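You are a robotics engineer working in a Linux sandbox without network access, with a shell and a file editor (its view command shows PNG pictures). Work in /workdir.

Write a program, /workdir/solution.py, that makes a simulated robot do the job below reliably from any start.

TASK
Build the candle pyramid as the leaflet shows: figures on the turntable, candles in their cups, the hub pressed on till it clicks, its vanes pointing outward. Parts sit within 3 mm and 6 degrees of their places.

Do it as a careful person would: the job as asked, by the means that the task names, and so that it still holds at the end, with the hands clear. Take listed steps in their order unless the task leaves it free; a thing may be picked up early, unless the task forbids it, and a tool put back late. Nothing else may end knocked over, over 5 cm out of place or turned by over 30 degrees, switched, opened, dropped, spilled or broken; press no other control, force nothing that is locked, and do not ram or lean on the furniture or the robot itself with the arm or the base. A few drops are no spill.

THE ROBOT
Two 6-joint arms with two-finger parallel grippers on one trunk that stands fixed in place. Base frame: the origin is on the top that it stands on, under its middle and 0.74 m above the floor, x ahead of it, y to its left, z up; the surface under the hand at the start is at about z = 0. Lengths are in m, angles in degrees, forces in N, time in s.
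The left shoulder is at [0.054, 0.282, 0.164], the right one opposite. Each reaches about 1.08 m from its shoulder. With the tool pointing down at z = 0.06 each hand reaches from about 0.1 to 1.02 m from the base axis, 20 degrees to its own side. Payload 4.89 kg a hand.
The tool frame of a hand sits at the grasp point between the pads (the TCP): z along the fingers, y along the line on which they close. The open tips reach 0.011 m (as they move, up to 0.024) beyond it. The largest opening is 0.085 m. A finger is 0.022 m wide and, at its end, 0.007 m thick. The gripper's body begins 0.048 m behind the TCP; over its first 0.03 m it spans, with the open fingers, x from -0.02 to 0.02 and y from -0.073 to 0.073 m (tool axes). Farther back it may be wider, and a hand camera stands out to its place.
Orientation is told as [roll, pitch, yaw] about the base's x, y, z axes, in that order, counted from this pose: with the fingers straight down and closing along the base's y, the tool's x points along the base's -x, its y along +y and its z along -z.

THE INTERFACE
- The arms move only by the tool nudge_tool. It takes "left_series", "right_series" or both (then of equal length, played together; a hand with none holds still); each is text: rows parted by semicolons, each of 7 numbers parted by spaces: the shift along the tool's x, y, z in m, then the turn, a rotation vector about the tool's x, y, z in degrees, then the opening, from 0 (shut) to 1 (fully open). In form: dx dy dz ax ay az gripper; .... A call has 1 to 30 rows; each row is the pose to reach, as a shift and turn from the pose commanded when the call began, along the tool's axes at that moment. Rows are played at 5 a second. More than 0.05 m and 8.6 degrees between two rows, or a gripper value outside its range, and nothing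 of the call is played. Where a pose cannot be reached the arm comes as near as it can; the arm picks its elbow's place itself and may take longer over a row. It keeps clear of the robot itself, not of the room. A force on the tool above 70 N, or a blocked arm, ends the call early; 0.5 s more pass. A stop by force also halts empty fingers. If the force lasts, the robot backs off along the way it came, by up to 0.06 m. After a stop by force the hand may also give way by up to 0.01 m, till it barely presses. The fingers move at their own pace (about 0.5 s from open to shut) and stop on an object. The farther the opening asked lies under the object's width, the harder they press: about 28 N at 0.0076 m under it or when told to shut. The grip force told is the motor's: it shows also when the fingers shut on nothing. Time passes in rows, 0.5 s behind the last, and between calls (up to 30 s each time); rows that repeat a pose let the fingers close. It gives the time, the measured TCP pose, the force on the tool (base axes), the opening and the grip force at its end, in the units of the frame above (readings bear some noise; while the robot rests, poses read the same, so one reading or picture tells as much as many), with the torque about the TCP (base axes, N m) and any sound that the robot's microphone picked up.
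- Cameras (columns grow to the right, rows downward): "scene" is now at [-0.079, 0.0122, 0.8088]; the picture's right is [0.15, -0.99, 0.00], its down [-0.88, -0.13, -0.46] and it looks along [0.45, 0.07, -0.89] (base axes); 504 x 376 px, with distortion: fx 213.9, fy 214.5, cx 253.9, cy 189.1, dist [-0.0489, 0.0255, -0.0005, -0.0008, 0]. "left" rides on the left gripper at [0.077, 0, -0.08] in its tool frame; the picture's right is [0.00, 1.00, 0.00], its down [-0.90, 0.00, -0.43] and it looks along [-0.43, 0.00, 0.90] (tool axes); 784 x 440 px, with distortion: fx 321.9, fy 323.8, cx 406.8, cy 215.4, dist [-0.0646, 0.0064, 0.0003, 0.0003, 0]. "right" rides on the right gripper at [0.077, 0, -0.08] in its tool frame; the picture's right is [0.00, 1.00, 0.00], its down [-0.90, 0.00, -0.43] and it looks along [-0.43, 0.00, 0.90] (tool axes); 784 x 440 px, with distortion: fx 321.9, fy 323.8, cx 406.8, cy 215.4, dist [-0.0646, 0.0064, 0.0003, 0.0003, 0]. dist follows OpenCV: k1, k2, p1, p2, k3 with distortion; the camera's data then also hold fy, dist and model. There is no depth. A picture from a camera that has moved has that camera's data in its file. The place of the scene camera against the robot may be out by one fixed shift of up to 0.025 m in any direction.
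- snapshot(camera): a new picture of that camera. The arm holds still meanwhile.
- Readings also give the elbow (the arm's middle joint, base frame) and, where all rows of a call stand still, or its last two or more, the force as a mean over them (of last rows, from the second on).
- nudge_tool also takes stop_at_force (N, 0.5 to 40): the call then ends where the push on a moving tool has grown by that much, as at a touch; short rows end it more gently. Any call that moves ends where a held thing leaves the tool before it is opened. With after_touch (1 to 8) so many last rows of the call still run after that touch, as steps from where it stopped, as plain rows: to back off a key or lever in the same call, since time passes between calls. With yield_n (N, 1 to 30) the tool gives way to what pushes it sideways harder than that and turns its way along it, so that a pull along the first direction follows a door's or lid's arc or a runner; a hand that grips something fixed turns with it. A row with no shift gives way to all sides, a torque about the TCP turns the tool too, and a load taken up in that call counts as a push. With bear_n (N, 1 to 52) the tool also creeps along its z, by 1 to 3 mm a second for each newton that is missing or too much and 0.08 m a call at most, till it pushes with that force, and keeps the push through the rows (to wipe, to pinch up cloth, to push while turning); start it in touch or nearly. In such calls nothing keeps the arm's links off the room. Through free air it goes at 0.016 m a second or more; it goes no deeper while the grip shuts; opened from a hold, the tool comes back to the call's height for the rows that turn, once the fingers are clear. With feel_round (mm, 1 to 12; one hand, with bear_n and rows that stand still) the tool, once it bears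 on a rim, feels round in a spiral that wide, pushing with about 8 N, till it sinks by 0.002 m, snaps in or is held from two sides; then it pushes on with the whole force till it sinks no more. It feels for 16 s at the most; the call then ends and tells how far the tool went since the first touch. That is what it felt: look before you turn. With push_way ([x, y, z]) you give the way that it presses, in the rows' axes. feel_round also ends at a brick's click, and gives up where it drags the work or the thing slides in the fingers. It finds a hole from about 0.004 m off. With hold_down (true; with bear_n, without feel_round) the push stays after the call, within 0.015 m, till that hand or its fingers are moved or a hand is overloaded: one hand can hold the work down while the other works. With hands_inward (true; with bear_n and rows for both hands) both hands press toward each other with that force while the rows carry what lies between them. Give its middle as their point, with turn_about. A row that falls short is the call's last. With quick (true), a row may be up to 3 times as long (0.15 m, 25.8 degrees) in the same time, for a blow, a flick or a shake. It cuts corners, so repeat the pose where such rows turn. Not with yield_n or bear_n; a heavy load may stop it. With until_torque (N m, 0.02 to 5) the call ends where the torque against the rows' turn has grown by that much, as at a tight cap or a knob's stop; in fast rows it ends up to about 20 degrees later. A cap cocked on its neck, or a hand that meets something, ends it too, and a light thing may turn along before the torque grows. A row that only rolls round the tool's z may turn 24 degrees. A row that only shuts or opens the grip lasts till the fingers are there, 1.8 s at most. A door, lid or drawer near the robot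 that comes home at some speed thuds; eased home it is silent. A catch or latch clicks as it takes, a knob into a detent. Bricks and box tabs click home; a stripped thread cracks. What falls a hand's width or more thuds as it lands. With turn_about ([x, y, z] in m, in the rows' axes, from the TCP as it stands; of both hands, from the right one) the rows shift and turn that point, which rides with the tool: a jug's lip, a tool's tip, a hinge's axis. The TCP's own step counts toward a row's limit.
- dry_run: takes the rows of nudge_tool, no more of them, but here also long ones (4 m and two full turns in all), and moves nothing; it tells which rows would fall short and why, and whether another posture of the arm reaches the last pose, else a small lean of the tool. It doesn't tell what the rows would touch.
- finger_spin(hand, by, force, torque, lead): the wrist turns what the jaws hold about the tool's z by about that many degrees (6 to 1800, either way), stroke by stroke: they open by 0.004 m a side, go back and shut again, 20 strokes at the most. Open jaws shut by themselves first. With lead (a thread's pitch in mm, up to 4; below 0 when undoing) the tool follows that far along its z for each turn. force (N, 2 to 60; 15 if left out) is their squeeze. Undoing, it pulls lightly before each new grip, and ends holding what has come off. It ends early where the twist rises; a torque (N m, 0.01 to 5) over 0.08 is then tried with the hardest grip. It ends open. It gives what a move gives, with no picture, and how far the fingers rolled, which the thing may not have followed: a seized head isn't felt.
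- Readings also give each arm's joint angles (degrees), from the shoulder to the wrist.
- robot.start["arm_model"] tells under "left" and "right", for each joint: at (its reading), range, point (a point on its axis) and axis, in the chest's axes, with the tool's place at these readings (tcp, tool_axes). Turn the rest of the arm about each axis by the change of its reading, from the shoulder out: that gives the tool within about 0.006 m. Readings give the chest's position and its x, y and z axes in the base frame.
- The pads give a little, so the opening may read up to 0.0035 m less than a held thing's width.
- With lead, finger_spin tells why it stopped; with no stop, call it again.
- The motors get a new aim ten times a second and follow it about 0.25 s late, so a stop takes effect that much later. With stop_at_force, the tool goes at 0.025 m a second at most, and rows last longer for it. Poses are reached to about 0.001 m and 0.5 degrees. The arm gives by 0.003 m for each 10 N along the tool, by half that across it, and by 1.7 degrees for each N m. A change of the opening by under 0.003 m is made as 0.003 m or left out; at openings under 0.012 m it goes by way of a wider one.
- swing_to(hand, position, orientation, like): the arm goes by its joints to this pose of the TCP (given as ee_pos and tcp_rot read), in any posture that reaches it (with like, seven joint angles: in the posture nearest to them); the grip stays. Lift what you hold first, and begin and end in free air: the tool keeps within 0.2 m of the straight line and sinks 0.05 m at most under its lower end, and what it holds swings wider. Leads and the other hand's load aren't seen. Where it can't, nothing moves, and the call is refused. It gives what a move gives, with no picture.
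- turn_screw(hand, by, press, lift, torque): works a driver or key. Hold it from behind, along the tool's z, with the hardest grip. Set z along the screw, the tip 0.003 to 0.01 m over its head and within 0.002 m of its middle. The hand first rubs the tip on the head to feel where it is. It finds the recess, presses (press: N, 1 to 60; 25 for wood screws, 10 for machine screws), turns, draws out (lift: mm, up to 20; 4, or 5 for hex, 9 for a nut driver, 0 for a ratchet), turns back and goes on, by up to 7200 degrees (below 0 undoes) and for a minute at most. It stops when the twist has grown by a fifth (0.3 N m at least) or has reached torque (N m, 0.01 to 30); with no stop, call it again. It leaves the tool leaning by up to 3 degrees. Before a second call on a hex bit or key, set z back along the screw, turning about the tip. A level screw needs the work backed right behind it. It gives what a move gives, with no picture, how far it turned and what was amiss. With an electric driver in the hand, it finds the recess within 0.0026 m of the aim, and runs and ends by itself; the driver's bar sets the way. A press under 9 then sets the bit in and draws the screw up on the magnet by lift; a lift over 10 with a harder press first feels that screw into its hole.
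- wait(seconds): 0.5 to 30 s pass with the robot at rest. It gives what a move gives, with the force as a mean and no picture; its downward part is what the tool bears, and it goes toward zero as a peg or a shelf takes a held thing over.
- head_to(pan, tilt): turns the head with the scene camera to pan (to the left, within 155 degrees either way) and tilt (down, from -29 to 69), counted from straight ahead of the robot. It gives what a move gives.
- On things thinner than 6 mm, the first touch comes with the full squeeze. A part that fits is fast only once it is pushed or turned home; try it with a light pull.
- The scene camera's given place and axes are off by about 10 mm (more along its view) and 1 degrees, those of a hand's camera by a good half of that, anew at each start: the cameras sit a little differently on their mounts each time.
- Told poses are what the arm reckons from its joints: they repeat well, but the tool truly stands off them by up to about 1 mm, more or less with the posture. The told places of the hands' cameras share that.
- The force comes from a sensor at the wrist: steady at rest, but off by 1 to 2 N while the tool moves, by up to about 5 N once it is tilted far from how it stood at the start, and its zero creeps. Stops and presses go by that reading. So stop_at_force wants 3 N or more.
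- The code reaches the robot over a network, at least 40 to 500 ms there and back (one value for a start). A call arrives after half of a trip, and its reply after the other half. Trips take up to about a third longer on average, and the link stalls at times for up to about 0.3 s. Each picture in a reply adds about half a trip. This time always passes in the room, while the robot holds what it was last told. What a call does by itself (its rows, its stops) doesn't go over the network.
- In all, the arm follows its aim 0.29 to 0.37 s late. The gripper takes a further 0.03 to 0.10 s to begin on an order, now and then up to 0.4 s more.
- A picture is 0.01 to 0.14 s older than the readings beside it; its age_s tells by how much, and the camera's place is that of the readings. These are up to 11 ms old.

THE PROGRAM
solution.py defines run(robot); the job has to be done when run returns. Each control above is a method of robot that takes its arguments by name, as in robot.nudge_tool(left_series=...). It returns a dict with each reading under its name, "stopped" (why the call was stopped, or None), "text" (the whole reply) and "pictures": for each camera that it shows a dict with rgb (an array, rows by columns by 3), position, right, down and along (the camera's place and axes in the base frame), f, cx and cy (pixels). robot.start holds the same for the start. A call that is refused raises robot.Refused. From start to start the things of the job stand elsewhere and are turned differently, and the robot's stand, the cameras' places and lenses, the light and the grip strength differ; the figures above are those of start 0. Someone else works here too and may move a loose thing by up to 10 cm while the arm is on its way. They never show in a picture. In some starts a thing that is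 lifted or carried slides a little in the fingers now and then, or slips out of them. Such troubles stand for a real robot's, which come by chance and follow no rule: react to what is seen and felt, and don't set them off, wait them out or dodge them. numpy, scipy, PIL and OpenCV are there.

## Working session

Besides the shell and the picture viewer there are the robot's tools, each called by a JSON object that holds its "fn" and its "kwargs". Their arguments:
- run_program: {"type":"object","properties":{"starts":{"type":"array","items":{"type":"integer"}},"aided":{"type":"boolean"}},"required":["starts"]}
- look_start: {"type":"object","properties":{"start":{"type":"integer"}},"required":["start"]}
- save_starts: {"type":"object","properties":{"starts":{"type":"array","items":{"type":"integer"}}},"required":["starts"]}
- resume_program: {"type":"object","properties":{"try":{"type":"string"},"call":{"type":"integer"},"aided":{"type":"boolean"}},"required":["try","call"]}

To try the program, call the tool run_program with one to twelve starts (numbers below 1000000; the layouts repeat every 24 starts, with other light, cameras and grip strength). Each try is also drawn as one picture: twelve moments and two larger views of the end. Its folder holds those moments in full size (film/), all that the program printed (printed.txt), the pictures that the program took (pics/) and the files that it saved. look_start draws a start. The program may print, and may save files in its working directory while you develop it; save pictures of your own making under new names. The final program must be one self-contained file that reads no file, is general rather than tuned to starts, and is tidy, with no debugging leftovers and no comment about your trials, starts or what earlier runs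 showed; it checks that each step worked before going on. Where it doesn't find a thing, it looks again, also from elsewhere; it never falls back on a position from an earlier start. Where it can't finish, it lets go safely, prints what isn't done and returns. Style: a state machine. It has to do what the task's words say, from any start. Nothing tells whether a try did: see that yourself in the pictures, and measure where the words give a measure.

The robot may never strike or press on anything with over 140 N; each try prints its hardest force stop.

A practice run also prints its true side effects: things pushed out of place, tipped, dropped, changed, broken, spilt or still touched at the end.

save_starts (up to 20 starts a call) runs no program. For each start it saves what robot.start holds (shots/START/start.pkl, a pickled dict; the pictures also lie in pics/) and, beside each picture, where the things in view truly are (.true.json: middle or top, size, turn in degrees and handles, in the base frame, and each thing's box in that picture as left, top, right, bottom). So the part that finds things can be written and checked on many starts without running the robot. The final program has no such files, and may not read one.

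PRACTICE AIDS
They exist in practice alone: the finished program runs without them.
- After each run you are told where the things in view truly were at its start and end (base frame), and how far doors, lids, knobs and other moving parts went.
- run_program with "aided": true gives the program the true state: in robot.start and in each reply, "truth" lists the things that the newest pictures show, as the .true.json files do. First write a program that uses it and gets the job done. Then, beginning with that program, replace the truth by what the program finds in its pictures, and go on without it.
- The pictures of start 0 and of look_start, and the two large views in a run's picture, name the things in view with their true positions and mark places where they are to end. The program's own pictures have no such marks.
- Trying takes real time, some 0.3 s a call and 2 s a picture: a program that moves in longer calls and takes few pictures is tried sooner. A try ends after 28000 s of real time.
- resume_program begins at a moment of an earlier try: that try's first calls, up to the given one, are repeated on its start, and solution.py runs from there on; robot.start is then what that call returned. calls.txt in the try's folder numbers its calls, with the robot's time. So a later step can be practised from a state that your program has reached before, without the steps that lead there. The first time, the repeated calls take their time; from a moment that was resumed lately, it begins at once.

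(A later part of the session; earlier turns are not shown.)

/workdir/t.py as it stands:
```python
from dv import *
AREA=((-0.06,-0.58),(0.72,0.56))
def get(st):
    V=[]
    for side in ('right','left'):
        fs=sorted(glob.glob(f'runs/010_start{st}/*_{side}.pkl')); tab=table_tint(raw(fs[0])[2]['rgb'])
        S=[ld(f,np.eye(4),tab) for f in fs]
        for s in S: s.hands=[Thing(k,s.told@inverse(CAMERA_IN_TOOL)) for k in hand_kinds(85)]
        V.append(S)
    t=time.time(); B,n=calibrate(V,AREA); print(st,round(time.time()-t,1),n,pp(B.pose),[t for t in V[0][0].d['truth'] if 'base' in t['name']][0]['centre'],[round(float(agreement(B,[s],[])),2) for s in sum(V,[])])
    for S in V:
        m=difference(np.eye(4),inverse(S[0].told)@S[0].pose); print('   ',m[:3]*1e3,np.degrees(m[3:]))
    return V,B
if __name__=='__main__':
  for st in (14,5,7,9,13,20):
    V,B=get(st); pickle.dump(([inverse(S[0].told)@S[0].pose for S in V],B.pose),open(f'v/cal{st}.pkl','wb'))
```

```bash
cd /workdir && cat src/d_kinematics.py src/e_arm.py src/f_room.py src/g_cell.py
```

```text
# ---------------------------------------------------------------- kinematics

class Linkage:
    """One arm in its elbow-up posture. The left one is worked out as the right one's mirror image."""

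    def __init__(self, model, chest):
        used = [i for i, axis in enumerate(model["axis"]) if any(axis)]
        pivots = np.array(model["point"])[used] + chest
        axes = unit(np.array(model["axis"])[used])
        across = axes[1]
        links = np.diff(pivots, axis=0)
        flat = length(links - np.outer(links @ across, across))
        self.mirror = np.array([1.0, -np.sign(pivots[0, 1]), 1.0])
        self.foot = pivots[0] * self.mirror
        self.upper, self.fore = flat[1], flat[2]
        self.wrist = abs(links[4] @ axes[4])
        self.offsets = np.abs((pivots - pivots[0]) @ across)
        self.hand = abs((np.array(model["tcp"]) + chest - pivots[4]) @ axes[5])
        self.limits = np.radians(np.array(model["range"])[used] + [5.0, -5.0])
        self.limits[2, 0] = np.radians(20.0)
        self.limits[4] = np.radians([20.0, 160.0])

    @staticmethod
    def _axes(pan):
        zero = np.zeros_like(pan)
        return np.stack([np.cos(pan), np.sin(pan), zero], -1), np.stack([-np.sin(pan), np.cos(pan), zero], -1)

    def joints(self, poses):
        """Joint angles for a stack of tool poses, and which of the poses are in reach."""
        x, z, place = (poses[:, :3, k] * self.mirror for k in (0, 2, 3))
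        centre = place - self.hand * z - self.foot
        sine = self.offsets[5] / np.maximum(length(centre[:, :2]), 1e-6)
        pan = np.arctan2(centre[:, 1], centre[:, 0]) - np.arcsin(np.minimum(sine, 1.0))
        ahead, across = self._axes(pan)
        lean = np.sum(z * across, 1)
        normal = unit(across * lean[:, None] - z)
        out = np.cross(across, normal)
        dip = np.arctan2(np.sum(normal * ahead, 1), normal[:, 2])
        knuckle = centre - self.wrist * out
        far, high = np.sum(knuckle * ahead, 1), knuckle[:, 2]
        cosine = (far ** 2 + high ** 2 - self.upper ** 2 - self.fore ** 2) / (2 * self.upper * self.fore)
        elbow = np.arccos(np.clip(cosine, -1.0, 1.0))
        lift = np.arctan2(far, high) - np.arctan2(self.fore * np.sin(elbow), self.upper + self.fore * np.cos(elbow))
        roll = np.arctan2(np.sum(x * np.cross(out, z), 1), -np.sum(x * out, 1))
        angles = np.stack([pan, lift, elbow, lift + elbow - dip, np.arccos(np.clip(lean, -1.0, 1.0)), roll], 1)
        within = (angles > self.limits[:, 0]) & (angles < self.limits[:, 1])
        return angles, within.all(1) & (sine < 0.8)

    def _chain(self, angles):
        pan, lift, elbow, nod = angles.T[:4, :, None]
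        ahead, across = self._axes(pan[:, 0])
        bend = self.foot + self.upper * (ahead * np.sin(lift) + UP * np.cos(lift))
        knuckle = bend + self.fore * (ahead * np.sin(lift + elbow) + UP * np.cos(lift + elbow))
        dip = lift + elbow - nod
        return across, ahead * np.cos(dip) - UP * np.sin(dip), bend, knuckle

    def poses(self, angles):
        across, out, _, knuckle = self._chain(angles)
        swing, roll = angles.T[4:, :, None]
        z = across * np.cos(swing) - np.cross(out, across) * np.sin(swing)
        x = np.cross(out, z) * np.sin(roll) - out * np.cos(roll)
        place = knuckle + self.offsets[5] * across + self.wrist * out + self.hand * z
        x, z, place = x * self.mirror, z * self.mirror, place * self.mirror
        poses = np.tile(np.eye(4), (len(angles), 1, 1))
        poses[:, :3] = np.stack([x, np.cross(z, x), z, place], -1)
        return poses

    def capsules(self, angles):
        """(ends, other ends, radius) of the foot, shoulder, upper arm, elbow, forearm and two wrist links."""
        across, out, bend, knuckle = self._chain(angles)
        foot = np.broadcast_to(self.foot, bend.shape)
        upper, wrist = self.offsets[1] * across, knuckle + self.offsets[5] * across
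        links = [(foot - 0.15 * UP, foot + 0.02 * UP, 0.062),
                 (foot + 0.038 * across, foot + 0.158 * across, 0.06),
                 (foot + upper, bend + upper, 0.05),
                 (bend, bend + 0.147 * across, 0.06),
                 (bend, knuckle, 0.042),
                 (knuckle - 0.013 * across, wrist, 0.04),
                 (wrist - 0.01 * out, wrist + 0.11 * out, 0.04)]
        return [(a * self.mirror, b * self.mirror, radius) for a, b, radius in links]


def capsule_distance(points, a, b, radius):
    """Distances of points (k, n, 3) from one capsule, or from k capsules."""
    offset, axis = points - a[..., None, :], (b - a)[..., None, :]
    share = np.clip(np.sum(offset * axis, -1) / np.sum(axis * axis, -1), 0.0, 1.0)
    return length(offset - share[..., None] * axis) - radius


# ---------------------------------------------------------------- arms

FULLY_OPEN = 0.085
MOST_ROWS = 30


class Setback(Exception):
    """A step did not go as planned."""


def rows_needed(poses, pace):
    """The running count of rows along a stack of poses, at so many metres a row."""
    shifts = length(np.diff(poses[:, :3, 3], axis=0))
    turns = Rotation.from_matrix(poses[1:, :3, :3] @ poses[:-1, :3, :3].swapaxes(1, 2)).magnitude()
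    return np.r_[0.0, np.cumsum(np.maximum(shifts / pace, np.degrees(turns) / min(7.5, pace / MM)))]


def straight(start, end, pace):
    count = int(rows_needed(np.array([start, end]), pace)[-1]) + 1
    return line(start, end, np.arange(1, count + 1) / count)


class Arm:
    """One arm with its gripper and its camera. aim is the commanded pose of the tool, pose the true one."""

    def __init__(self, robot, side):
        self.robot, self.side, self.reply = robot, side, robot.start
        self.linkage = Linkage(robot.start["arm_model"][side], np.array(robot.start["chest position"]))
        self.aim = self.pose = camera_pose(robot.start["pictures"][side]) @ inverse(CAMERA_IN_TOOL)
        self.opening = FULLY_OPEN
        self.mount, self.table = np.eye(4), None

    def reading(self, name):
        return self.reply[f"{self.side}_{name}"]

    @property
    def width(self):
        return float(np.clip(self.reading("grip_width"), 0.0, FULLY_OPEN))

    def hand(self, pose):
        return [Thing(kind, pose) for kind in hand_kinds(round(self.width / MM))]

    def picture(self):
        """A new picture. Its camera's place also tells the tool's pose more finely than a reading does."""
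        picture = self.robot.snapshot(camera=self.side)["pictures"][self.side]
        self.found_at(camera_pose(picture) @ inverse(CAMERA_IN_TOOL))
        return picture

    def found_at(self, pose):
        """Takes note of a measured pose. The tool lands within a millimetre of its aim, now here and now there."""
        self.aim, self.pose = shift(*np.clip(0.85 * (self.aim - pose)[:3, 3], -MM, MM)) @ pose, pose

    def series(self, poses):
        steps = inverse(self.aim) @ np.array(poses)
        turns = Rotation.from_matrix(steps[:, :3, :3]).as_rotvec(degrees=True)
        for before, row in itertools.pairwise(turns):
            if length(row - before) > 180:
                row -= 360 * unit(row)
        rows = np.c_[steps[:, :3, 3], turns, np.full(len(steps), self.opening / FULLY_OPEN)]
        return {f"{self.side}_series": "; ".join(" ".join(f"{value:.6f}" for value in row) for row in rows)}

    def can_play(self, poses):
        some = poses[::-(len(poses) // MOST_ROWS + 1)][::-1]
        return "would fall short" not in self.robot.dry_run(**self.series(some))["text"]

    def play(self, poses, **options):
        """Moves through the poses and comes to rest. Tells whether the tool got to the last one."""
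        poses = list(poses) + [poses[-1]] * 2
        for first in range(0, len(poses), MOST_ROWS):
            rows = poses[first:first + MOST_ROWS]
            self.reply = self.robot.nudge_tool(**self.series(rows), **options)
            self.aim = self.pose = rows[-1]
            place, (roll, pitch, yaw) = self.reading("ee_pos"), self.reading("tcp_rot")
            if self.reply["stopped"] or "out of reach" in self.reply["text"] or length(self.aim[:3, 3] - place) > 0.015:
                self.aim = min(rows, key=lambda row: length(row[:3, 3] - place))
                self.found_at(tool_pose(place, yaw, pitch) @ turn("x", -roll))
                return False
        return True

    def slide(self, *goals, pace=0.005, force=8):
        """Goes gently along straight lines, and stops at a touch. Tells whether it got there."""
        legs = [straight(start, end, pace) for start, end in zip((self.aim,) + goals, goals)]
        return self.play(np.concatenate(legs), stop_at_force=force)

    def open_to(self, opening):
        self.opening = min(opening, FULLY_OPEN)
        self.play([self.aim] * 3)


# ---------------------------------------------------------------- keeping clear

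TIGHT, ENOUGH, AMPLE = 0.006, 0.02, 0.03
SELF_MARGIN = 0.02
MAST = [(np.array(a), np.array(b), radius) for a, b, radius in (
    ((0, 0, 0), (0, 0, 0.03), 0.055), ((-0.09, 0, 0.07), (0.07, 0, 0.07), 0.03),
    ((0.01, 0, 0.07), (-0.15, 0, 0.73), 0.025), ((-0.15, 0, 0.8), (-0.1, 0, 0.8), 0.08))]


def skin_beads(things):
    return [np.pad(apply(thing.pose, thing.kind.skin), ((0, 0), (0, 1))) for thing in things]


def capsule_beads(capsules):
    """Beads along single capsules, or along each of a stack of them."""
    return [np.pad(np.linspace(a, b, int(length(b - a).max() / 0.025) + 2).reshape(-1, 3),
                   ((0, 0), (0, 1)), constant_values=radius) for a, b, radius in capsules]


def arm_beads(arm, poses):
    hands = thinned(np.concatenate(skin_beads(thing for pose in poses for thing in arm.hand(pose))), 0.012)
    return [hands] + capsule_beads(arm.linkage.capsules(arm.linkage.joints(np.array(poses))[0]))


class Room:
    """What one arm has to keep clear of: beads (x, y, z, radius), a floor, and the walls that meet in a corner."""

    def __init__(self, linkage, beads, floor, corner):
        self.linkage, self.beads, self.floor, self.corner = linkage, beads, floor, corner
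        self.coarse = thinned(beads[np.argsort(-beads[:, 2])], 0.02)

    def wall_gaps(self, points):
        return (self.corner - points[..., :2]).min(-1)

    def arm_gaps(self, poses):
        """How far the links are from things and the hand from its own arm; below 0 where out of reach."""
        angles, reachable = self.linkage.joints(poses)
        links = self.linkage.capsules(angles[reachable])
        hand = apply(poses[reachable], thinned(np.concatenate([kind.corners for kind in hand_kinds(85)]), 0.02))
        wrist = np.stack([end for link in links[5:] for end in link[:2]], 1)
        gaps = []
        for a, b, radius in links[1:]:
            gaps.append((capsule_distance(self.coarse[:, :3], a, b, radius + 0.01) - self.coarse[:, 3]).min(1))
            gaps.append(np.minimum(self.wall_gaps(a), self.wall_gaps(b)) - radius)
        for a, b, radius in links[:4]:
            gaps.append(capsule_distance(hand, a, b, radius + SELF_MARGIN).min(1))
            gaps.append(capsule_distance(wrist, a, b, radius + SELF_MARGIN).min(1) - links[5][2])
        gaps.append(wrist[..., 2].min(1) - links[5][2] - self.floor)
        result = np.full(len(poses), -1.0)
        result[reachable] = np.min(gaps, 0)
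        return result

    def gap(self, kind, pose):
        """How far a body is from everything else."""
        near = self.beads[length(self.beads[:, :3] - point(pose, kind.middle)) - self.beads[:, 3] < kind.radius + AMPLE]
        corners = apply(pose, kind.corners)
        gaps = [AMPLE, corners[:, 2].min() - self.floor, self.wall_gaps(corners).min()]
        if len(near):
            local = (near[:, :3] - pose[:3, 3]) @ pose[:3, :3]
            gaps += [(solid.distance(local) - near[:, 3]).min() for solid in kind.solids]
        return min(gaps)

    def clearance(self, poses, bodies, least):
        """The smallest gap of the arm and its bodies (kind, pose in the tool, weight); gives up under least."""
        result = min(AMPLE, self.arm_gaps(np.array(poses)).min())
        for pose, (kind, local, weight) in itertools.product(poses, bodies):
            if result < least:
                break
            result = min(result, weight * self.gap(kind, pose @ local))
        return result

    def strain(self, poses, width):
        """How awkward it is to work at these poses, where the pads may come close: 0 to infinite."""
        bodies = [(kind, np.eye(4), weight) for kind, weight in zip(hand_kinds(round(width / MM)), (4, 1, 1))]
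        gap = self.clearance(poses, bodies, TIGHT)
        return AMPLE / gap - 1 if gap >= TIGHT else np.inf

    def ways_out(self, pose, bodies):
        """Poses in free air, straight above a pose or behind it, each with its distance."""
        least = max(min(ENOUGH, self.clearance([pose], bodies, 0.0)) - 0.004, 0.0005)
        found = [(0.0, pose)]
        for way in (UP, -pose[:3, 2]):
            for near, far in itertools.pairwise((0.0, 0.05, 0.11, 0.18, 0.26, 0.36)):
                leg = straight(shift(*way * near) @ pose, shift(*way * far) @ pose, 0.025)
                if self.clearance(leg, bodies, least) < least:
                    break
                found.append((far, leg[-1]))
        return found

    def swing(self, start, end, pace):
        """The poses on the way on which all joints turn evenly."""
        first, last = self.linkage.joints(np.array([start, end]))[0]
        shares = np.linspace(0.0, 1.0, 60)
        counts = rows_needed(self.linkage.poses(first + np.outer(shares, last - first)), pace)
        shares = np.interp(np.linspace(0.0, counts[-1], int(counts[-1]) + 2)[1:], counts, shares)
        return self.linkage.poses(first + np.outer(shares, last - first))

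    def routes(self, start, end, bodies, pace):
        """Clear ways from one pose to another: straight out, a swing, and straight in."""
        pairs = sorted(itertools.product(self.ways_out(start, bodies), self.ways_out(end, bodies)),
                       key=lambda pair: pair[0][0] + pair[1][0])
        for least in (ENOUGH, TIGHT):
            for (_, first), (_, last) in pairs:
                if all(self.clearance(poses, bodies, least) >= least
                       for poses in ([last], self.swing(first, last, 0.02))):
                    yield [*straight(start, first, pace), first, *self.swing(first, last, pace), last,
                           *straight(last, end, pace)]


# ---------------------------------------------------------------- the work cell

SURE_TABLE = np.array([[-0.06, -0.55], [0.7, 0.53]])
TALLEST_THING = 0.26
SOUGHT = (LEAFLET, TURNTABLE, HUB, CANDLE, POST, LONG_RACK, VANE_RACK, BLOCK, CROSSBAR, FIR, SNOWMAN, VANE)
BASE_VIEWS = ((0.42, 100, 0), (0.38, 170, 5), (0.4, 80, -15), (0.38, -20, 20))


class Cell:
    """Both arms and what is known of the table; moves the arms about and takes pictures."""

    def __init__(self, robot):
        self.arms = [Arm(robot, "right"), Arm(robot, "left")]
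        self.things = []
        self.area, self.floor = SURE_TABLE, TALLEST_THING

    def other(self, arm):
        return self.arms[arm is self.arms[0]]

    def all(self, kind):
        return [thing for thing in self.things if thing.kind is kind]

    def forget(self, lost):
        self.things = [thing for thing in self.things if not thing.rides_on(lost)]

    def room(self, arm, without=None, other_poses=()):
        other = self.other(arm)
        things = [thing for thing in self.things if thing.host is not arm and thing is not without]
        things += [Thing(PROP, leaflet.pose) for leaflet in self.all(LEAFLET)]
        robot = np.concatenate(arm_beads(other, [other.pose, *other_poses]) + capsule_beads(MAST))
        beads = np.concatenate(skin_beads(things) + [robot + [0, 0, 0, SELF_MARGIN]])
        return Room(arm.linkage, beads, self.floor, self.area[1])

    def travel(self, arm, goals, least=ENOUGH, onward=lambda goal: []):
        """Takes an arm to the first of the goals that it can get to and go on from. Tells whether there was one."""
        room = self.room(arm)
        load = [thing for thing in self.things if thing.host is arm]
        bodies = [(thing.kind, thing.local, 1) for thing in arm.hand(np.eye(4)) + load]
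        free = (goal for goal in goals if room.clearance([goal], bodies, least) >= least)
        for goal in itertools.islice(free, 10):
            for route in itertools.islice(room.routes(arm.aim, goal, bodies, 0.025 if load else 0.04), 3):
                if arm.can_play(route + onward(goal)):
                    if not arm.play(route):
                        raise Setback(f"the {arm.side} arm was held up: {arm.reply['stopped']}")
                    return True
        return False

    def rise(self, arm):
        """Takes an arm straight up, as far as it goes toward its resting height."""
        self.travel(arm, [shift(z=height - arm.pose[2, 3]) @ arm.pose for height in (0.6, 0.52, 0.44)], TIGHT)

    def park(self, arm):
        goals = [tool_pose(np.array([x, y, z]) * arm.linkage.mirror)
                 for z in (0.58, 0.45) for x, y in ((0.45, -0.35), (0.48, -0.24), (0.55, -0.15))]
        if min(length(goal[:3, 3] - arm.pose[:3, 3]) for goal in goals[:2]) > 0.02:
            self.travel(arm, goals)

    def look(self, arm):
        picture = arm.picture()
        if arm.table is None:
            arm.table = table_tint(picture["rgb"])
        return Shot(picture, arm.mount, arm.table, [thing for each in self.arms for thing in each.hand(each.pose)])

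    def view(self, arm, target, distance, yaw, pitch):
        """A list of one picture of a place from about this distance and side, or of none."""
        changes = sorted(itertools.product((1.0, 1.2, 1.45), spread(160, 20), spread(45, 15)),
                         key=lambda change: np.abs(change) @ [5, 1 / 40, 1 / 15])
        yaw *= arm.linkage.mirror[1]
        goals = (viewing_pose(target, distance * farther, yaw + aside, pitch + lean) for farther, aside, lean in changes)
        return [self.look(arm)] if self.travel(arm, goals) else []

    def survey(self):
        """Looks the table over with each camera, calibrates them on the base and notes what stands where."""
        views = []
        for arm in self.arms:
            arm.mount = np.eye(4)
            arm.play(straight(arm.aim, shift(z=max(0.0, self.floor + 0.08 - arm.aim[2, 3])) @ arm.aim, 0.04))
        for arm in self.arms:
            other = self.other(arm)
            if views or other.pose[1, 3] < 0.24:
                self.park(other)
            else:
                self.rise(other)
            shots = []
            for x, y, yaw, pitch in ((0.36, -0.1, 0, 22), (0.36, -0.36, 0, 22), (0.22, 0.15, 75, 0)):
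                shots += self.view(arm, np.array([x, y, 0.0]) * arm.linkage.mirror, 0.5, yaw, pitch)
            for base in self.all(BASE) or guesses(BASE, shift(), shots, self.area, 1):
                for side in BASE_VIEWS:
                    shots += self.view(arm, base.middle, *side)
            views.append(shots)
            base = calibrate(views, self.area)
            if base is None:
                raise Setback("the base is not seen well enough")
            arm.mount = inverse(shots[0].told) @ shots[0].pose
            self.things = [base] + search(TURNTABLE, TURNTABLE.stands, sum(views, []), self.area, [base], 1)
        self.area = table_area(sum(views, []))
        return sum(views, [])

    def missing(self, kinds):
        return [kind for kind in kinds if len(self.all(kind)) < kind.count]

    def take_stock(self, kinds, shots, fallen):
        for kind in self.missing(kinds):
            rests = kind.stands + kind.lies * fallen
            self.things += search(kind, rests, shots, self.area, self.things, kind.count - len(self.all(kind)))

    def seek(self, kinds, near, shots=()):
        """Looks for missing things from ever more places, beginning near one. Tells whether all were found."""
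        shots = list(shots)
        spots = [np.r_[self.area[0] + np.ptp(self.area, axis=0) * share, 0.0]
                 for share in itertools.product((0.27, 0.73), (0.13, 0.38, 0.62, 0.87))]
        spots = [near] * 3 + sorted(spots, key=lambda spot: length(spot - near)) * 2
        for count, spot in enumerate(spots):
            if not self.missing(kinds):
                break
            arm = self.arms[int(spot[1] > 0)]
            self.park(self.other(arm))
            arm.open_to(FULLY_OPEN)
            shots += self.view(arm, spot, 0.36, *((0, 20), (110, 0), (-110, 5))[count % 3])
            if len(shots) > 1:
                self.take_stock(kinds, shots, not self.floor or count > 5)
        return not self.missing(kinds)

    def watch(self, worker, part, seat, poses):
        """Brings the other hand's camera to where it sees a part and its seat from the side."""
        watcher = self.other(worker)
        skins = [np.concatenate(skin_beads(things))[:, :3]
                 for things in ([part], [thing for thing in self.things if thing is not part])]
        marks = [thinned(skin[length(skin - place) < 0.045], 0.008)
                 for skin, place in zip(skins, (part.pose[:3, 3], seat[:3, 3]))]
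        screens = [thing for thing in self.things if thing.kind in (POST, LEAFLET, VANE, CANDLE) and thing is not part]
        screens += worker.hand(worker.pose)
        target = seat[:3, 3] + 0.02 * UP

        def merit(option):
            distance, yaw, pitch = option
            eye = (viewing_pose(target, *option) @ CAMERA_IN_TOOL)[:3, 3]
            seen = np.prod([1.02 - hidden(eye, points, screens).mean() for points in marks])
            across = abs(np.sin(np.radians(yaw - heading(worker.pose))))
            return np.sqrt(seen) * (0.3 + across) * np.sin(np.radians(25 - pitch)) / distance

        room = self.room(watcher, other_poses=poses)
        options = list(itertools.product((0.22, 0.26, 0.31, 0.37), range(0, 360, 15), (-40, -28, -15, 0)))
        free = room.arm_gaps(np.array([viewing_pose(target, *option) for option in options])) > ENOUGH
        ranked = (viewing_pose(target, *option) for option in sorted(itertools.compress(options, free), key=merit)[::-1])
        if watcher.opening < FULLY_OPEN:
            watcher.open_to(FULLY_OPEN)
        return self.travel(watcher, (goal for goal in ranked if room.strain([goal], FULLY_OPEN) < 0.5))
```

```bash
cd /workdir && cat src/h_steps.py src/j_job.py; cat dv.py plan_test.py
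```

```text
# ---------------------------------------------------------------- the steps of the leaflet

# Ways to grip each part, the better one first: the point between the pads, the width there and how
# far the finger tips pass it (millimetres), and the best lean of the tool against the part (degrees).
GRIPS = {
    TURNTABLE: [((0, 0, 172), 6, 10, -15), ((0, 0, 95), 14, 10, -45)],
    SNOWMAN: [((0, 0, 11), 25, 5, -30), ((0, 0, 31), 18, 8, -30)],
    FIR: [((0, 0, 14.5), 28, 6, -30), ((0, 0, 28), 22.6, 6, -30)],
    POST: [((0, 0, 149), 16, 18, -15), ((0, 0, 85), 15.6, -2, -45)],
    CROSSBAR: [((0, 0, 9), 25.4, 6, 0), ((0, 0, 9), 25.4, 4, 0)],
    CANDLE: [((0, 0, 50), 13.6, 14, -30), ((0, 0, 45), 13.6, -2, -45)],
    HUB: [((0, 0, 16), 51, 8, -15)],
    VANE: [((17, 0, 18), 8, 3, -15)],
}
LEANS = range(-60, 61, 15)
PICK_SPARE, RELEASE_SPARE = 0.022, 0.009
STANDOFF, HOVER = 0.07, 0.025


def backed_off(pose, *distances):
    return [pose @ shift(z=-distance) for distance in distances]


def raised(pose, *heights):
    return [shift(z=height) @ pose for height in heights]


def spins(count):
    return [turn("z", 360 * k / count) for k in range(count)]


class Grasp:
    """A way to take a part: the arm, the tool's pose in the part's frame, and how awkward it all is."""

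    def __init__(self, arm, tool, width, cost):
        self.arm, self.tool, self.width, self.cost = arm, tool, width, cost


class Step:
    """A kind of part, the kind that takes it, its seat there (millimetres), how deep it goes in and the push needed."""

    def __init__(self, kind, host, place, depth, angle=0, push=0):
        self.kind, self.host, self.depth, self.push = kind, host, depth * MM, push
        self.local = turn("z", angle) @ shift(*np.array(place) * MM)
        self.part, self.tries = None, 0

    def seat(self, cell):
        return cell.all(self.host)[0].pose @ self.local

    def seat_for(self, cell, pose):
        """That one of the alike poses on the seat which is nearest to a pose."""
        seat = self.seat(cell)
        if not self.kind.turns:
            return aligned(pose, seat)
        return max((seat @ spin for spin in spins(self.kind.turns)), key=lambda each: each[:3, 0] @ pose[:3, 0])

    def working_poses(self, tool):
        return backed_off(tool, 0.0, 0.03, STANDOFF) + raised(tool, self.depth + HOVER)

    def placing_cost(self, room, tool, width):
        """Leaning toward the watching arm, or turning the own camera to its line, costs extra."""
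        sideways = 0.4 * abs(tool[1, 0]) + max(0.0, -tool[1, 2] * room.linkage.mirror[1])
        return room.strain(self.working_poses(tool), width + RELEASE_SPARE) + sideways

    def grasps(self, cell, part):
        """Ways to take a part so that it can be put on its seat, the easiest first."""
        turns = spins({VANE: 1, CROSSBAR: 2}.get(part.kind, 24))
        stride = len(turns) // (part.kind.turns or len(turns))
        rooms = {arm: cell.room(arm, without=part) for arm in cell.arms}
        options = [(1.5 * rank + abs(lean - grip[3]) / 25 + 0.6 * back + (part.pose[1, 3] * arm.linkage.mirror[1] > 0),
                    arm, grip, lean, back)
                   for arm in cell.arms for rank, grip in enumerate(GRIPS[part.kind]) for lean in LEANS
                   for back in range(1 + (part.kind is VANE))]
        found = []
        for cost, arm, (at, width, depth, _), lean, back in sorted(options, key=lambda option: option[0]):
            if any(grasp.cost < cost for grasp in found):
                break
            tool = tool_pose(np.array(at) * MM, 180 * back, lean) @ shift(z=(depth - finger_tip(width)) * MM)
            if min(solid.distance(apply(inverse(tool), part.kind.skin)).min() for solid in PALM.solids) < TIGHT:
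                continue
            placing = [self.placing_cost(rooms[arm], self.seat(cell) @ spin @ tool, width * MM) for spin in turns]
            for index, spin in enumerate(turns):
                total = cost + min(placing[index % stride::stride])
                if total < np.inf:
                    pose = part.pose @ spin @ tool
                    total += rooms[arm].strain(backed_off(pose, 0.0, 0.03, STANDOFF) + raised(pose, 0.04),
                                               width * MM + PICK_SPARE)
                    found.append(Grasp(arm, spin @ tool, width * MM, total + abs(arm.linkage.joints(pose[None])[0][0, 5]) / 20))
        return sorted((grasp for grasp in found if grasp.cost < np.inf), key=lambda grasp: grasp.cost)


def leaflet_steps():
    return ([Step(TURNTABLE, BASE, (0, 0, 16), 18)]
            + [Step(kind, TURNTABLE, (*peg, 27.5), 10.5) for kind, peg in zip((SNOWMAN, FIR), PEGS)]
            + [Step(POST, BASE, (*socket, 16), 16) for socket in SOCKETS]
            + [Step(CROSSBAR, BASE, (0, 0, 174), 42)]
            + [Step(CANDLE, BASE, (*cup, 16), 13) for cup in CUPS]
            + [Step(HUB, TURNTABLE, (0, 0, 184), 16, push=30)]
            + [Step(VANE, HUB, (17.5, 0, 12), 12, angle) for angle in (0, 180, 60, 240, 120, 300)])


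# ---------------------------------------------------------------- the job

MOST_TRIES = 6
TOUCH = 4
OVER_RIM, SEATED, POST_TENON = 0.003, 0.0018, 0.012
FEELERS = [(0, 0), (0, 0), (0.6, 0), (-0.6, 0), (0, 0.6), (0, -0.6)]
CAMERA_PLAY = doubt(1, 1, 0.15, 0.15)
PLAY = {BASE: doubt(1, 0.05, 0.01, 0.5), TURNTABLE: doubt(0.2, 0.3, 1, 8), POST: doubt(0.2, 0.3, 1, 0.01),
        CROSSBAR: doubt(1, 0.3, 0.3, 1), HUB: doubt(0.5, 0.5, 0.5, 8)}


class State(enum.Enum):
    SURVEY = enum.auto()
    CHOOSE = enum.auto()
    SEEK = enum.auto()
    APPROACH = enum.auto()
    GRIP = enum.auto()
    CARRY = enum.auto()
    LINE_UP = enum.auto()
    INSERT = enum.auto()
    RELEASE = enum.auto()
    RECOVER = enum.auto()
    FINISH = enum.auto()
    DONE = enum.auto()


class Job:
    """The state machine. Each state has the method of its name, which returns the next state."""

    def __init__(self, robot):
        self.cell, self.steps = Cell(robot), leaflet_steps()
        self.state = State.SURVEY
        self.step = self.part = self.grasp = self.entry = self.last_seen = None
        self.misses = 0

    def advance(self):
        try:
            self.state = getattr(self, self.state.name.lower())()
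        except Setback as setback:
            print(f"{self.state.name}: {setback}")
            self.state = State.RECOVER

    @property
    def arm(self):
        return self.grasp.arm

    def survey(self):
        cell = self.cell
        shots = cell.survey()
        cell.take_stock(SOUGHT, shots, False)
        cell.seek(SOUGHT, cell.all(BASE)[0].middle, shots)
        cell.floor = 0.0
        return State.CHOOSE

    def choose(self):
        self.step = next((step for step in self.steps if not step.part), None)
        if not self.step or self.step.tries == MOST_TRIES:
            return State.FINISH
        self.step.tries += 1
        return State.SEEK if self.cell.missing([self.step.kind]) else State.APPROACH

    def seek(self):
        return State.APPROACH if self.cell.seek([self.step.kind], self.last_seen) else State.FINISH

    def approach(self):
        cell = self.cell
        for arm in cell.arms:
            cell.park(arm)
        loose = [thing for thing in cell.all(self.step.kind) if not thing.host]
        for self.part in sorted(loose, key=lambda thing: length(thing.middle - cell.all(BASE)[0].middle)):
            for self.grasp in self.step.grasps(cell, self.part)[:8]:
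                tool = self.part.pose @ self.grasp.tool
                self.arm.open_to(self.grasp.width + PICK_SPARE)
                if cell.travel(self.arm, backed_off(tool, STANDOFF), TIGHT, lambda goal: [tool]):
                    return State.GRIP
        raise Setback(f"there is no way to take the {self.step.kind.name}")

    def grip(self):
        cell, arm, part = self.cell, self.arm, self.part
        shots = []
        for ahead in (0.03, 0.0):
            self.last_seen = part.middle
            shots = [cell.look(arm)]
            if settle(part, shots, cell.things, doubt(4, 0.3, 1, 5), (8, 5, 3, 1.5)) < 0.8 * part.kind.convincing:
                cell.forget(part)
                raise Setback(f"the {part.kind.name} is not where it was")
            if not arm.slide(*backed_off(part.pose @ self.grasp.tool, ahead, 0.0)):
                raise Setback("the fingers met something")
        arm.open_to(0.0)
        if abs(arm.width - self.grasp.width) > 0.004:
            raise Setback(f"the fingers shut to {arm.width / MM:.1f} mm")
        part.attach(arm)
        if not arm.slide(*raised(arm.aim, 0.04)):
            raise Setback("the part does not come away")
        return State.CARRY

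    def carry(self):
        cell, arm, step = self.cell, self.arm, self.step
        room, height = cell.room(arm), step.depth + HOVER
        tools = [step.seat(cell) @ spin @ inverse(self.part.local) for spin in spins(step.kind.turns or 24)]
        costs = [step.placing_cost(room, tool, self.grasp.width) for tool in tools]
        goals = [raised(tools[index], height)[0] for index in np.argsort(costs) if costs[index] < np.inf]
        if not cell.travel(arm, goals, TIGHT, lambda goal: raised(goal, -height)):
            raise Setback("there is no way to the seat")
        if not cell.watch(arm, self.part, step.seat(cell), step.working_poses(*raised(arm.pose, -height))):
            raise Setback("there is no place to watch from")
        self.misses = 0
        return State.LINE_UP

    def measure(self):
        """Fits the part and what takes it to a picture from each hand; gives the part's pose on its seat."""
        cell, part = self.cell, self.part
        shots = [cell.look(arm) for arm in cell.arms]
        host = cell.all(self.step.host)[0]
        guides = [thing for thing in cell.things if host.rides_on(thing)
                  or part.kind is CROSSBAR and thing.kind in (POST, TURNTABLE)]
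        freedoms = [([shot], CAMERA_PLAY) for shot in shots] + [([thing], PLAY[thing.kind]) for thing in guides]
        Fit(freedoms + [([part], LOOSE)]).run(guides + [part], shots, cell.things, (6, 4, 2.5, 1.5, 1.5))
        for thing in guides + [part]:
            if agreement(thing, shots, cell.things) < 0.7 * thing.kind.convincing:
                raise Setback(f"the {thing.kind.name} is not where it should be")
        return self.step.seat_for(cell, part.pose)

    def tool_for(self, pose):
        return pose @ inverse(self.part.local)

    def mouth(self, depth):
        """The part's pose where it is about to go onto or into what takes it, so far from its seat."""
        pose = self.step.seat_for(self.cell, self.part.pose) @ shift(z=depth)
        if self.part.kind is CROSSBAR:
            guides = self.cell.all(TURNTABLE if depth == self.step.depth else POST)
            tips = np.array([point(thing.pose, thing.kind.corners.max(0) * UP) for thing in guides])
            along, across, _ = (tips[-1] - tips[0]) @ pose[:3, :3]
            pose = pose @ turn("z", np.degrees(across / along) if along else 0.0)
            pose[:2, 3] = tips.mean(0)[:2]
        return pose

    def bring_to(self, depth):
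        """Lines the part up just over a rim. The last bit is made by a tilt, which the arm does more finely."""
        arm = self.arm
        for _ in range(5):
            self.measure()
            goal = shift(z=OVER_RIM) @ self.mouth(depth)
            miss = difference(self.part.pose, goal)
            if length(miss[:2]) < 0.9 * MM and abs(miss[2]) < 1.5 * MM and np.degrees(length(miss[3:])) < 1.5:
                lever = self.part.pose[:3, 3] - arm.pose[:3, 3]
                aside = np.r_[miss[:2] + np.array(FEELERS[self.misses]) * MM, 0.0] * (self.part.kind is not CROSSBAR)
                return motion(np.r_[0, 0, 0, np.cross(lever, aside) / (lever @ lever)], arm.aim[:3, 3]) @ arm.aim
            if not arm.slide(*raised(self.tool_for(goal), max(0.0, -miss[2]), 0.0), force=TOUCH):
                break
        raise Setback(f"the {self.part.kind.name} does not line up")

    def line_up(self):
        self.entry = self.bring_to(self.step.depth)
        if self.part.kind is CROSSBAR:
            threaded = shift(z=-0.012) @ self.entry
            over_posts = self.tool_for(shift(z=OVER_RIM) @ self.mouth(POST_TENON))
            if not self.arm.slide(threaded, over_posts, pace=MM, force=TOUCH):
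                return self.missed()
            self.entry = self.bring_to(POST_TENON)
        return State.INSERT

    def missed(self):
        self.arm.slide(self.entry)
        self.misses += 1
        if self.misses == len(FEELERS):
            raise Setback(f"the {self.part.kind.name} does not go in")
        return State.LINE_UP

    def height(self):
        return (self.part.pose - self.step.seat(self.cell))[2, 3]

    def insert(self):
        step, arm = self.step, self.arm
        home = self.tool_for(self.mouth(0.0))
        arm.slide(*raised(self.entry, 0.0, -2 * OVER_RIM), *raised(home, -0.003), pace=MM, force=TOUCH)
        if (self.entry - arm.pose)[2, 3] < 2 * OVER_RIM:
            return self.missed()
        if step.push or self.height() > SEATED:
            arm.slide(*raised(arm.aim, -self.height() - 0.015), pace=MM, force=step.push or 12)
        self.measure()
        return State.RELEASE if self.height() < SEATED or step.push else self.missed()

    def release(self):
        cell, arm, part = self.cell, self.arm, self.part
        part.attach(cell.all(self.step.host)[0])
        arm.open_to(arm.width + RELEASE_SPARE)
        arm.slide(*backed_off(arm.aim, STANDOFF))
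        self.measure()
        self.step.part = part
        return State.CHOOSE

    def recover(self):
        cell = self.cell
        if self.part and self.part.host is self.arm:
            if self.arm.width > 0.003:
                return State.FINISH
            self.last_seen = self.part.middle * [1, 1, 0]
            cell.forget(self.part)
        if self.grasp:
            self.arm.open_to(self.grasp.width + PICK_SPARE)
            self.arm.slide(*backed_off(self.arm.aim, STANDOFF))
        return State.CHOOSE

    def finish(self):
        left = [step.kind.name for step in self.steps if not step.part]
        print(f"Not in place: {', '.join(left)}." if left else "The pyramid is built.")
        return State.DONE


def run(robot):
    job = Job(robot)
    while job.state is not State.DONE:
        job.advance()
import pickle,glob,time,sys
from lib import *
import lib
np.set_printoptions(suppress=True,precision=4,linewidth=200)
def mount0(side):
    x=np.load('/workdir/cal0.npy'); m=x[:6] if side=='left' else x[6:12]
    return motion(m,np.zeros(3))
def raw(f):
    d=pickle.load(open(f,'rb')); side=list(d['pictures'])[0]; return d,side,d['pictures'][side]
_T={}
def ld(f,mount=None,table=None):
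    d,side,p=raw(f)
    if mount is None: mount=mount0(side)
    if table is None:
        if side not in _T: _T[side]=table_tint(raw(sorted(glob.glob(f'/workdir/runs/005_start0/base_{side}*.pkl'))[0])[2]['rgb'])
        table=_T[side]
    s=Shot(p,mount,table,[]); s.rgb=p['rgb']; s.d=d; s.side=side; return s
def save(im,f='/workdir/v/m.png'): cv2.imwrite(f,np.ascontiguousarray(im[...,::-1]))
def hs(l):
    h=max(i.shape[0] for i in l); return np.hstack([np.pad(i,((0,h-i.shape[0]),(0,4),(0,0))) for i in l])
def vs(l):
    h=max(i.shape[1] for i in l); return np.vstack([np.pad(i,((0,4),(0,h-i.shape[1]),(0,0))) for i in l])
def overlay(shot,things,others=(),scale=3,box=None,pad=15,found=True,size=None):
    E=[Edges(shot,t,others,2) for t in things]
    P=[shot.project(apply(e.thing.pose,e.points)) for e in E]
    A=np.concatenate(P+[np.zeros((0,2))])
    if box is None: box=[*np.maximum(A.min(0)-pad,0).astype(int),*np.minimum(A.max(0)+pad,shot.size).astype(int)] if len(A) else [0,0,*shot.size]
    if size: scale=min(size[0]/(box[2]-box[0]),size[1]/(box[3]-box[1]))
    rgb=getattr(shot,'rgb',None)
    if rgb is None: rgb=shot.image.clip(0,255).astype(np.uint8)
    im=cv2.resize(rgb[box[1]:box[3],box[0]:box[2]],None,fx=scale,fy=scale,interpolation=cv2.INTER_CUBIC)
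    f=lambda p:tuple(int(round(v)) for v in (p-box[:2]+0.5)*scale-0.5)
    for e,p in zip(E,P):
        for a,b,w,g in zip(p,e.found,e.weights,e.agreement):
            cv2.circle(im,f(a),1 if scale>2 else 0,(0,255,255) if g>0.5 else (255,0,255),-1)
    return np.ascontiguousarray(im[::-1,::-1])
def pp(T):
    return f"[{T[0,3]*1e3:.1f} {T[1,3]*1e3:.1f} {T[2,3]*1e3:.1f}] yaw {heading(T):.1f} tilt {angle_between(T[:3,2],UP):.1f}"
def ortho(s,o,ax,ay,w,h,res,step=0.01):
    X,Y=np.meshgrid(np.arange(-w,w,res),np.arange(h[1],h[0],-res))
    uv=s.project(np.array(o)+X[...,None]*np.array(ax)+Y[...,None]*np.array(ay))
    im=sample(s.rgb,uv).copy(); ov=im.copy()
    for k in np.arange(-int(w/step),int(w/step)+1):
        u=int(round((k*step+w)/res)); cv2.line(ov,(u,0),(u,9999),(0,255,255),1); cv2.putText(im,str(int(round(k*step*1000))),(u+1,10),0,0.33,(255,255,0))
    for k in np.arange(int(h[0]/step),int(h[1]/step)+1):
        v=int(round((h[1]-k*step)/res)); cv2.line(ov,(0,v),(9999,v),(0,255,255),1); cv2.putText(im,str(int(round(k*step*1000))),(1,v-1),0,0.33,(255,255,0))
    return cv2.addWeighted(im,0.85,ov,0.15,0)
import harness
def LJ(f): return harness.load(glob.glob(f)[0],vars(lib))
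def LS(f):
    d=LJ(f); s=Shot(d['picture'],d['mount'],d['table'],d['hands']); s.rgb=d['picture']['rgb']; s.job=d['job']; s.side=d['side']; s.truth=d['truth']; return s
def byname(job): 
    for t in job.cell.things: print(t.kind.name,pp(t.pose))
def survey_shots(run):
    job=LJ(f'runs/{run}*/job_*CHOOSE.pkl') if 0 else harness.load(sorted(glob.glob(f'runs/{run}/job_*CHOOSE.pkl'))[0],vars(lib))
    n=sorted(glob.glob(f'runs/{run}/job_*CHOOSE.pkl'))[0].split('_')[-2]
    S=[LS(f) for f in sorted(glob.glob(f'runs/{run}/shot_*.pkl')) if f[-8:-4]<=n]
    for s in S: s.pose=s.told@job.cell.arms[s.side=='left'].mount
    return job,S
def pairs(run):
    """(job after, two shots) for every two-view measurement"""
    fs=sorted(glob.glob(f'runs/{run}*/shot_*.pkl')); N=[int(f[-8:-4]) for f in fs]
    for i in range(len(fs)-1):
        if N[i+1]==N[i]+1: yield N[i],fs[i],fs[i+1]
def pair(run,n,fit=True):
    S=[LS(f'runs/{run}*/shot_{k:04d}.pkl') for k in (n,n+1)]; j=S[1].job; c=j.cell
    if fit:
        G=[t for t in c.things if t.rides_on(c.all(BASE)[0]) and t is not j.part]
        Fit([([s],CAMERA_PLAY) for s in S]+[([t],PLAY.get(t.kind,doubt(.5,.5,1,1))) for t in G]+[([j.part],LOOSE)]).run(G+[j.part],S,c.things,(6,4,2.5,1.5,1.5))
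    return j,S
def zoom(s,things,others,at,r,size=380):
    c=s.project(at); r=int(r/length(s.local(at))*322); box=[max(0,int(c[0])-r),max(0,int(c[1])-r),min(784,int(c[0])+r),min(440,int(c[1])+r)]
    return overlay(s,things,others,box=box,size=(size,size))
from dv import *
import harness
K=harness.kinds(vars(lib))
class Fake:
    def __init__(s,st): s.start=pickle.load(open(f'shots/{st%24}/start.pkl','rb'))
rows=[0]
def play(self,poses,**o):
    self.pose=poses[-1]; rows[0]+=len(poses); self.reply=dict(self.reply); self.reply[self.side+'_grip_width']=self.opening or getattr(self,'held',0); return True
Arm.play=play; Arm.can_play=lambda s,p:True
def test(st,W,area,verbose=True):
    job=Job(Fake(st)); c=job.cell; c.things=[Thing(K[n],p) for n,p in W]; c.area=area; c.floor=0
    for a in c.arms: a.pose=tool_pose(np.array([0.48,-0.24,0.58])*a.linkage.mirror)
    out=[]; T=time.time()
    for step in job.steps:
        job.step=step; t=time.time(); rows[0]=0
        try:
            job.approach(); t1=time.time()-t; a=job.arm; a.pose=job.part.pose@job.grasp.tool; a.held=job.grasp.width; a.open_to(0); job.part.attach(a); a.pose=shift(z=.04)@a.pose
            job.carry(); w=c.other(a); eye=(w.pose@CAMERA_IN_TOOL)[:3,3]; d=eye-step.seat(c)[:3,3]
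            lean=np.degrees(np.arcsin(job.grasp.tool[2,0]))
            out.append(f"{step.kind.name[:4]} {a.side[0]} c{job.grasp.cost:.1f} z{job.grasp.tool[2,3]*1e3:.0f} l{lean:.0f} y{heading(a.pose):.0f} w{length(d)*100:.0f}/{(heading(w.pose)-heading(a.pose))%360:.0f}/{angle_between(d,UP):.0f} {t1:.0f}+{time.time()-t-t1:.0f}s")
            a.pose=job.tool_for(step.seat_for(c,job.part.pose)); job.part.attach(c.all(step.host)[0]); a.open_to(a.width+RELEASE_SPARE); a.pose=backed_off(a.pose,STANDOFF)[0]
        except Setback as e:
            out.append(f'{step.kind.name} FAIL {e} {time.time()-t:.0f}s')
            loose=[x for x in c.all(step.kind) if not isinstance(x.host,Thing)]
            if not loose: loose=[Thing(step.kind,shift())]; c.things+=loose
            job.part=loose[0]; job.part.attach(c.all(step.host)[0]); job.part.pose=step.seat(c)
            for a in c.arms: a.pose=tool_pose(np.array([0.48,-0.24,0.58])*a.linkage.mirror)
        step.part=job.part
    print(st,f'{time.time()-T:.0f}s',' | '.join(o for o in out if verbose or 'FAIL' in o),flush=True)
if __name__=='__main__':
    for st in map(int,sys.argv[1:]):
        y=0.63 if st in (14,13,7) else 0.53
        test(st,pickle.load(open(f'v/w{st}.pkl','rb')),np.array([[-.08,y-1.19],[.73,y]]))
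```

```bash
cd /workdir; cat shapefit.py t4.py t3.py; ls runs
```

```text
from dv import *
from scipy.optimize import least_squares
def sd(poly,F):
    h=poly[cv2.convexHull(poly.astype(np.float32),clockwise=True,returnPoints=False).ravel()]
    n=unit(np.roll(h,-1,0)-h)@np.array([[0,1.],[-1,0]])
    return (F@n.T-(h*n).sum(1)).max(1)
def undist(s,F):
    K=np.array([[s.focal[0],0,s.centre[0]],[0,s.focal[1],s.centre[1]],[0,0,1]])
    return cv2.undistortPointsIter(F.reshape(-1,1,2),K,s.distortion,None,None,(3,30,1e-9)).reshape(-1,2)*322
def flat(s,P):
    l=s.local(P); return l[:,:2]/l[:,2:]*322
def shapefit(make,g0,sig,groups,rounds=3):
    """groups: list of (thing, shots, others, doubt)"""
    g=np.array(g0,float); sig=np.array(sig,float)*np.ones(len(g))
    for r in range(rounds):
        K=make(g); obs=[]
        for T,S,O,d in groups:
            T.kind=K; Fit([([T],d)]).run([T],S,O,(2,1.5)); o=[]
            for s in S:
                e=Edges(s,T,O,2)
                if len(e.points)<3: continue
                P=flat(s,apply(T.pose,e.points))
                ids=np.argmin([np.abs(sd(flat(s,apply(T.pose,c)),P)) for c in [x.corners for x in K.solids]+K.rims],0)
                o.append((s,undist(s,e.found),ids,np.sqrt(np.abs(e.weights))))
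            obs.append(o)
        def res(x):
            K=make(g+x[:len(g)]); R=[(g+x[:len(g)]-g0)/sig*0.3]; C=[x.corners for x in K.solids]+K.rims
            for (T,S,O,d),o,st in zip(groups,obs,x[len(g):].reshape(-1,6)):
                pose=motion(st*d,T.pose[:3,3])@T.pose; R.append(st*0.3)
                for s,F,ids,w in o:
                    for i in np.unique(ids): R.append(sd(flat(s,apply(pose,C[i])),F[ids==i])*w[ids==i])
            return np.concatenate(R)
        def jac(x):
            r=res(x); return np.array([(res(x+1e-2*e)-r)/1e-2 for e in np.eye(len(x))]).T
        o=least_squares(res,np.zeros(len(g)+6*len(groups)),jac,loss='cauchy',f_scale=0.5,max_nfev=6)
        for (T,S,O,d),st in zip(groups,o.x[len(g):].reshape(-1,6)): T.pose=motion(st*d,T.pose[:3,3])@T.pose
        g=g+o.x[:len(g)]
    print(np.median(np.abs(o.fun)).round(3),g.round(2).tolist())
    for T,*_ in groups: T.kind=make(g)
    return g
from shapefit import *
P=[(n,*pair('012',n)) for n,a,b in pairs('012')]
def groups(K,d,sel=lambda j:True): 
    G=[(T,S,j.cell.things,d) for n,j,S in P if sel(j) for T in j.cell.all(K) if T.host]
    return [g for g in G if min(len(Edges(s,g[0],g[2],2).points) for s in g[1])>40]
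def fir(g): return Kind('fir',1,[lathe("green", [(g[0], g[1]), (g[2], g[1]), (g[4], g[3])]), lathe("green", [(g[4], g[5]), (g[6], g[5]), (g[8], g[7])]),lathe("green", [(g[8], g[9]), (g[10], g[9]), (56, g[11])]), lathe("wood", [(0,g[12]),(g[0],g[13])])])
def post(g): return Kind('post',2,[lathe("wood", [(42, g[0]), (85, g[1]), (128, g[0])]), drum("wood", g[2], g[3], g[4]), drum("wood", g[2], g[5], g[6]),
             lathe("wood", [(g[4], g[0]), (g[8], g[7]), (42, g[0])]), lathe("wood", [(128, g[0]), (g[9], g[7]), (g[5], g[0])]),
             lathe("wood", [(0, g[10]), (g[11], g[12]), (g[3], g[12])]), lathe("wood", [(g[6], g[13]), (g[14], g[13]), (170, g[15])])])
G1=groups(FIR,doubt(1,1,2,1))[:10]; G2=groups(POST,doubt(1,1,1,1))[::2]
shapefit(fir,[13,13.9,15.5,7,27,11.3,29,5,40,8.4,42,.7,9,9],1,G1,3)
shapefit(post,[6.8,7.8,8,14,30,141,158,8.2,36,134,3.2,2.5,4.7,4.6,167.5,3.2],1,G2,3)
save(vs([hs([zoom(s,[T],O,T.middle,.035,250) for T,S,O,d in G1[1:6:2] for s in S]),hs([zoom(s,[T],O,point(T.pose,UP*.02),.03,250) for T,S,O,d in G2[0:6:2] for s in S])]))
from dv import *
from t import AREA
NAMES={'pyramid base':BASE,'turntable':TURNTABLE,'turned fir':FIR,'snowman':SNOWMAN,'turned post':POST,'small candle':CANDLE,'crossbar':CROSSBAR,'fan vane':VANE}
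def get(st):
    M,Bp=pickle.load(open(f'v/cal{st}.pkl','rb')); V=[]
    for side,m in zip(('right','left'),M):
        fs=sorted(glob.glob(f'runs/010_start{st}/*_{side}.pkl')); tab=table_tint(raw(fs[0])[2]['rgb'])
        S=[ld(f,m,tab) for f in fs]
        for s in S: s.hands=[Thing(k,s.told@inverse(CAMERA_IN_TOOL)) for k in hand_kinds(85)]
        V+=S
    truth={(t['name'],tuple(t['centre'])) for s in V for t in s.d['truth']}
    return V,Thing(BASE,Bp),truth
if __name__=='__main__':
  ims=[]
  for st in map(int,sys.argv[1:]):
    V,B,truth=get(st); W=[B]; print('\nstart',st)
    for K in (LEAFLET,TURNTABLE,HUB,CANDLE,POST,LONG_RACK,VANE_RACK,BLOCK,CROSSBAR,FIR,SNOWMAN,VANE):
        t=time.time(); F=search(K,K.stands,V,AREA,W,K.count)
        print(f'  {K.name} {time.time()-t:.1f}s','MISSING'*(len(F)<K.count),' | '.join(f'{agreement(f,V,W+F):.2f} '+(f'e{min(length(f.middle-c) for n,c in truth if NAMES[n] is K)*1e3:.1f}' if K in NAMES.values() else '') for f in F),end=';')
        W+=F[:K.count]
    ims.append(hs([overlay(V[i],W,W,scale=1,box=[0,0,784,440]) for i in (1,8)]))
    pickle.dump([(w.kind.name,w.pose) for w in W],open(f'v/w{st}.pkl','wb'))
  save(vs(ims))
003_start0
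004_start0
005_start0
006_start0
007_start0
008_start0
009_start0
010_start13
010_start14
010_start20
010_start5
010_start7
010_start9
011_start13
012_start13
013_start13
014_start13
015_start13
016_start13
```

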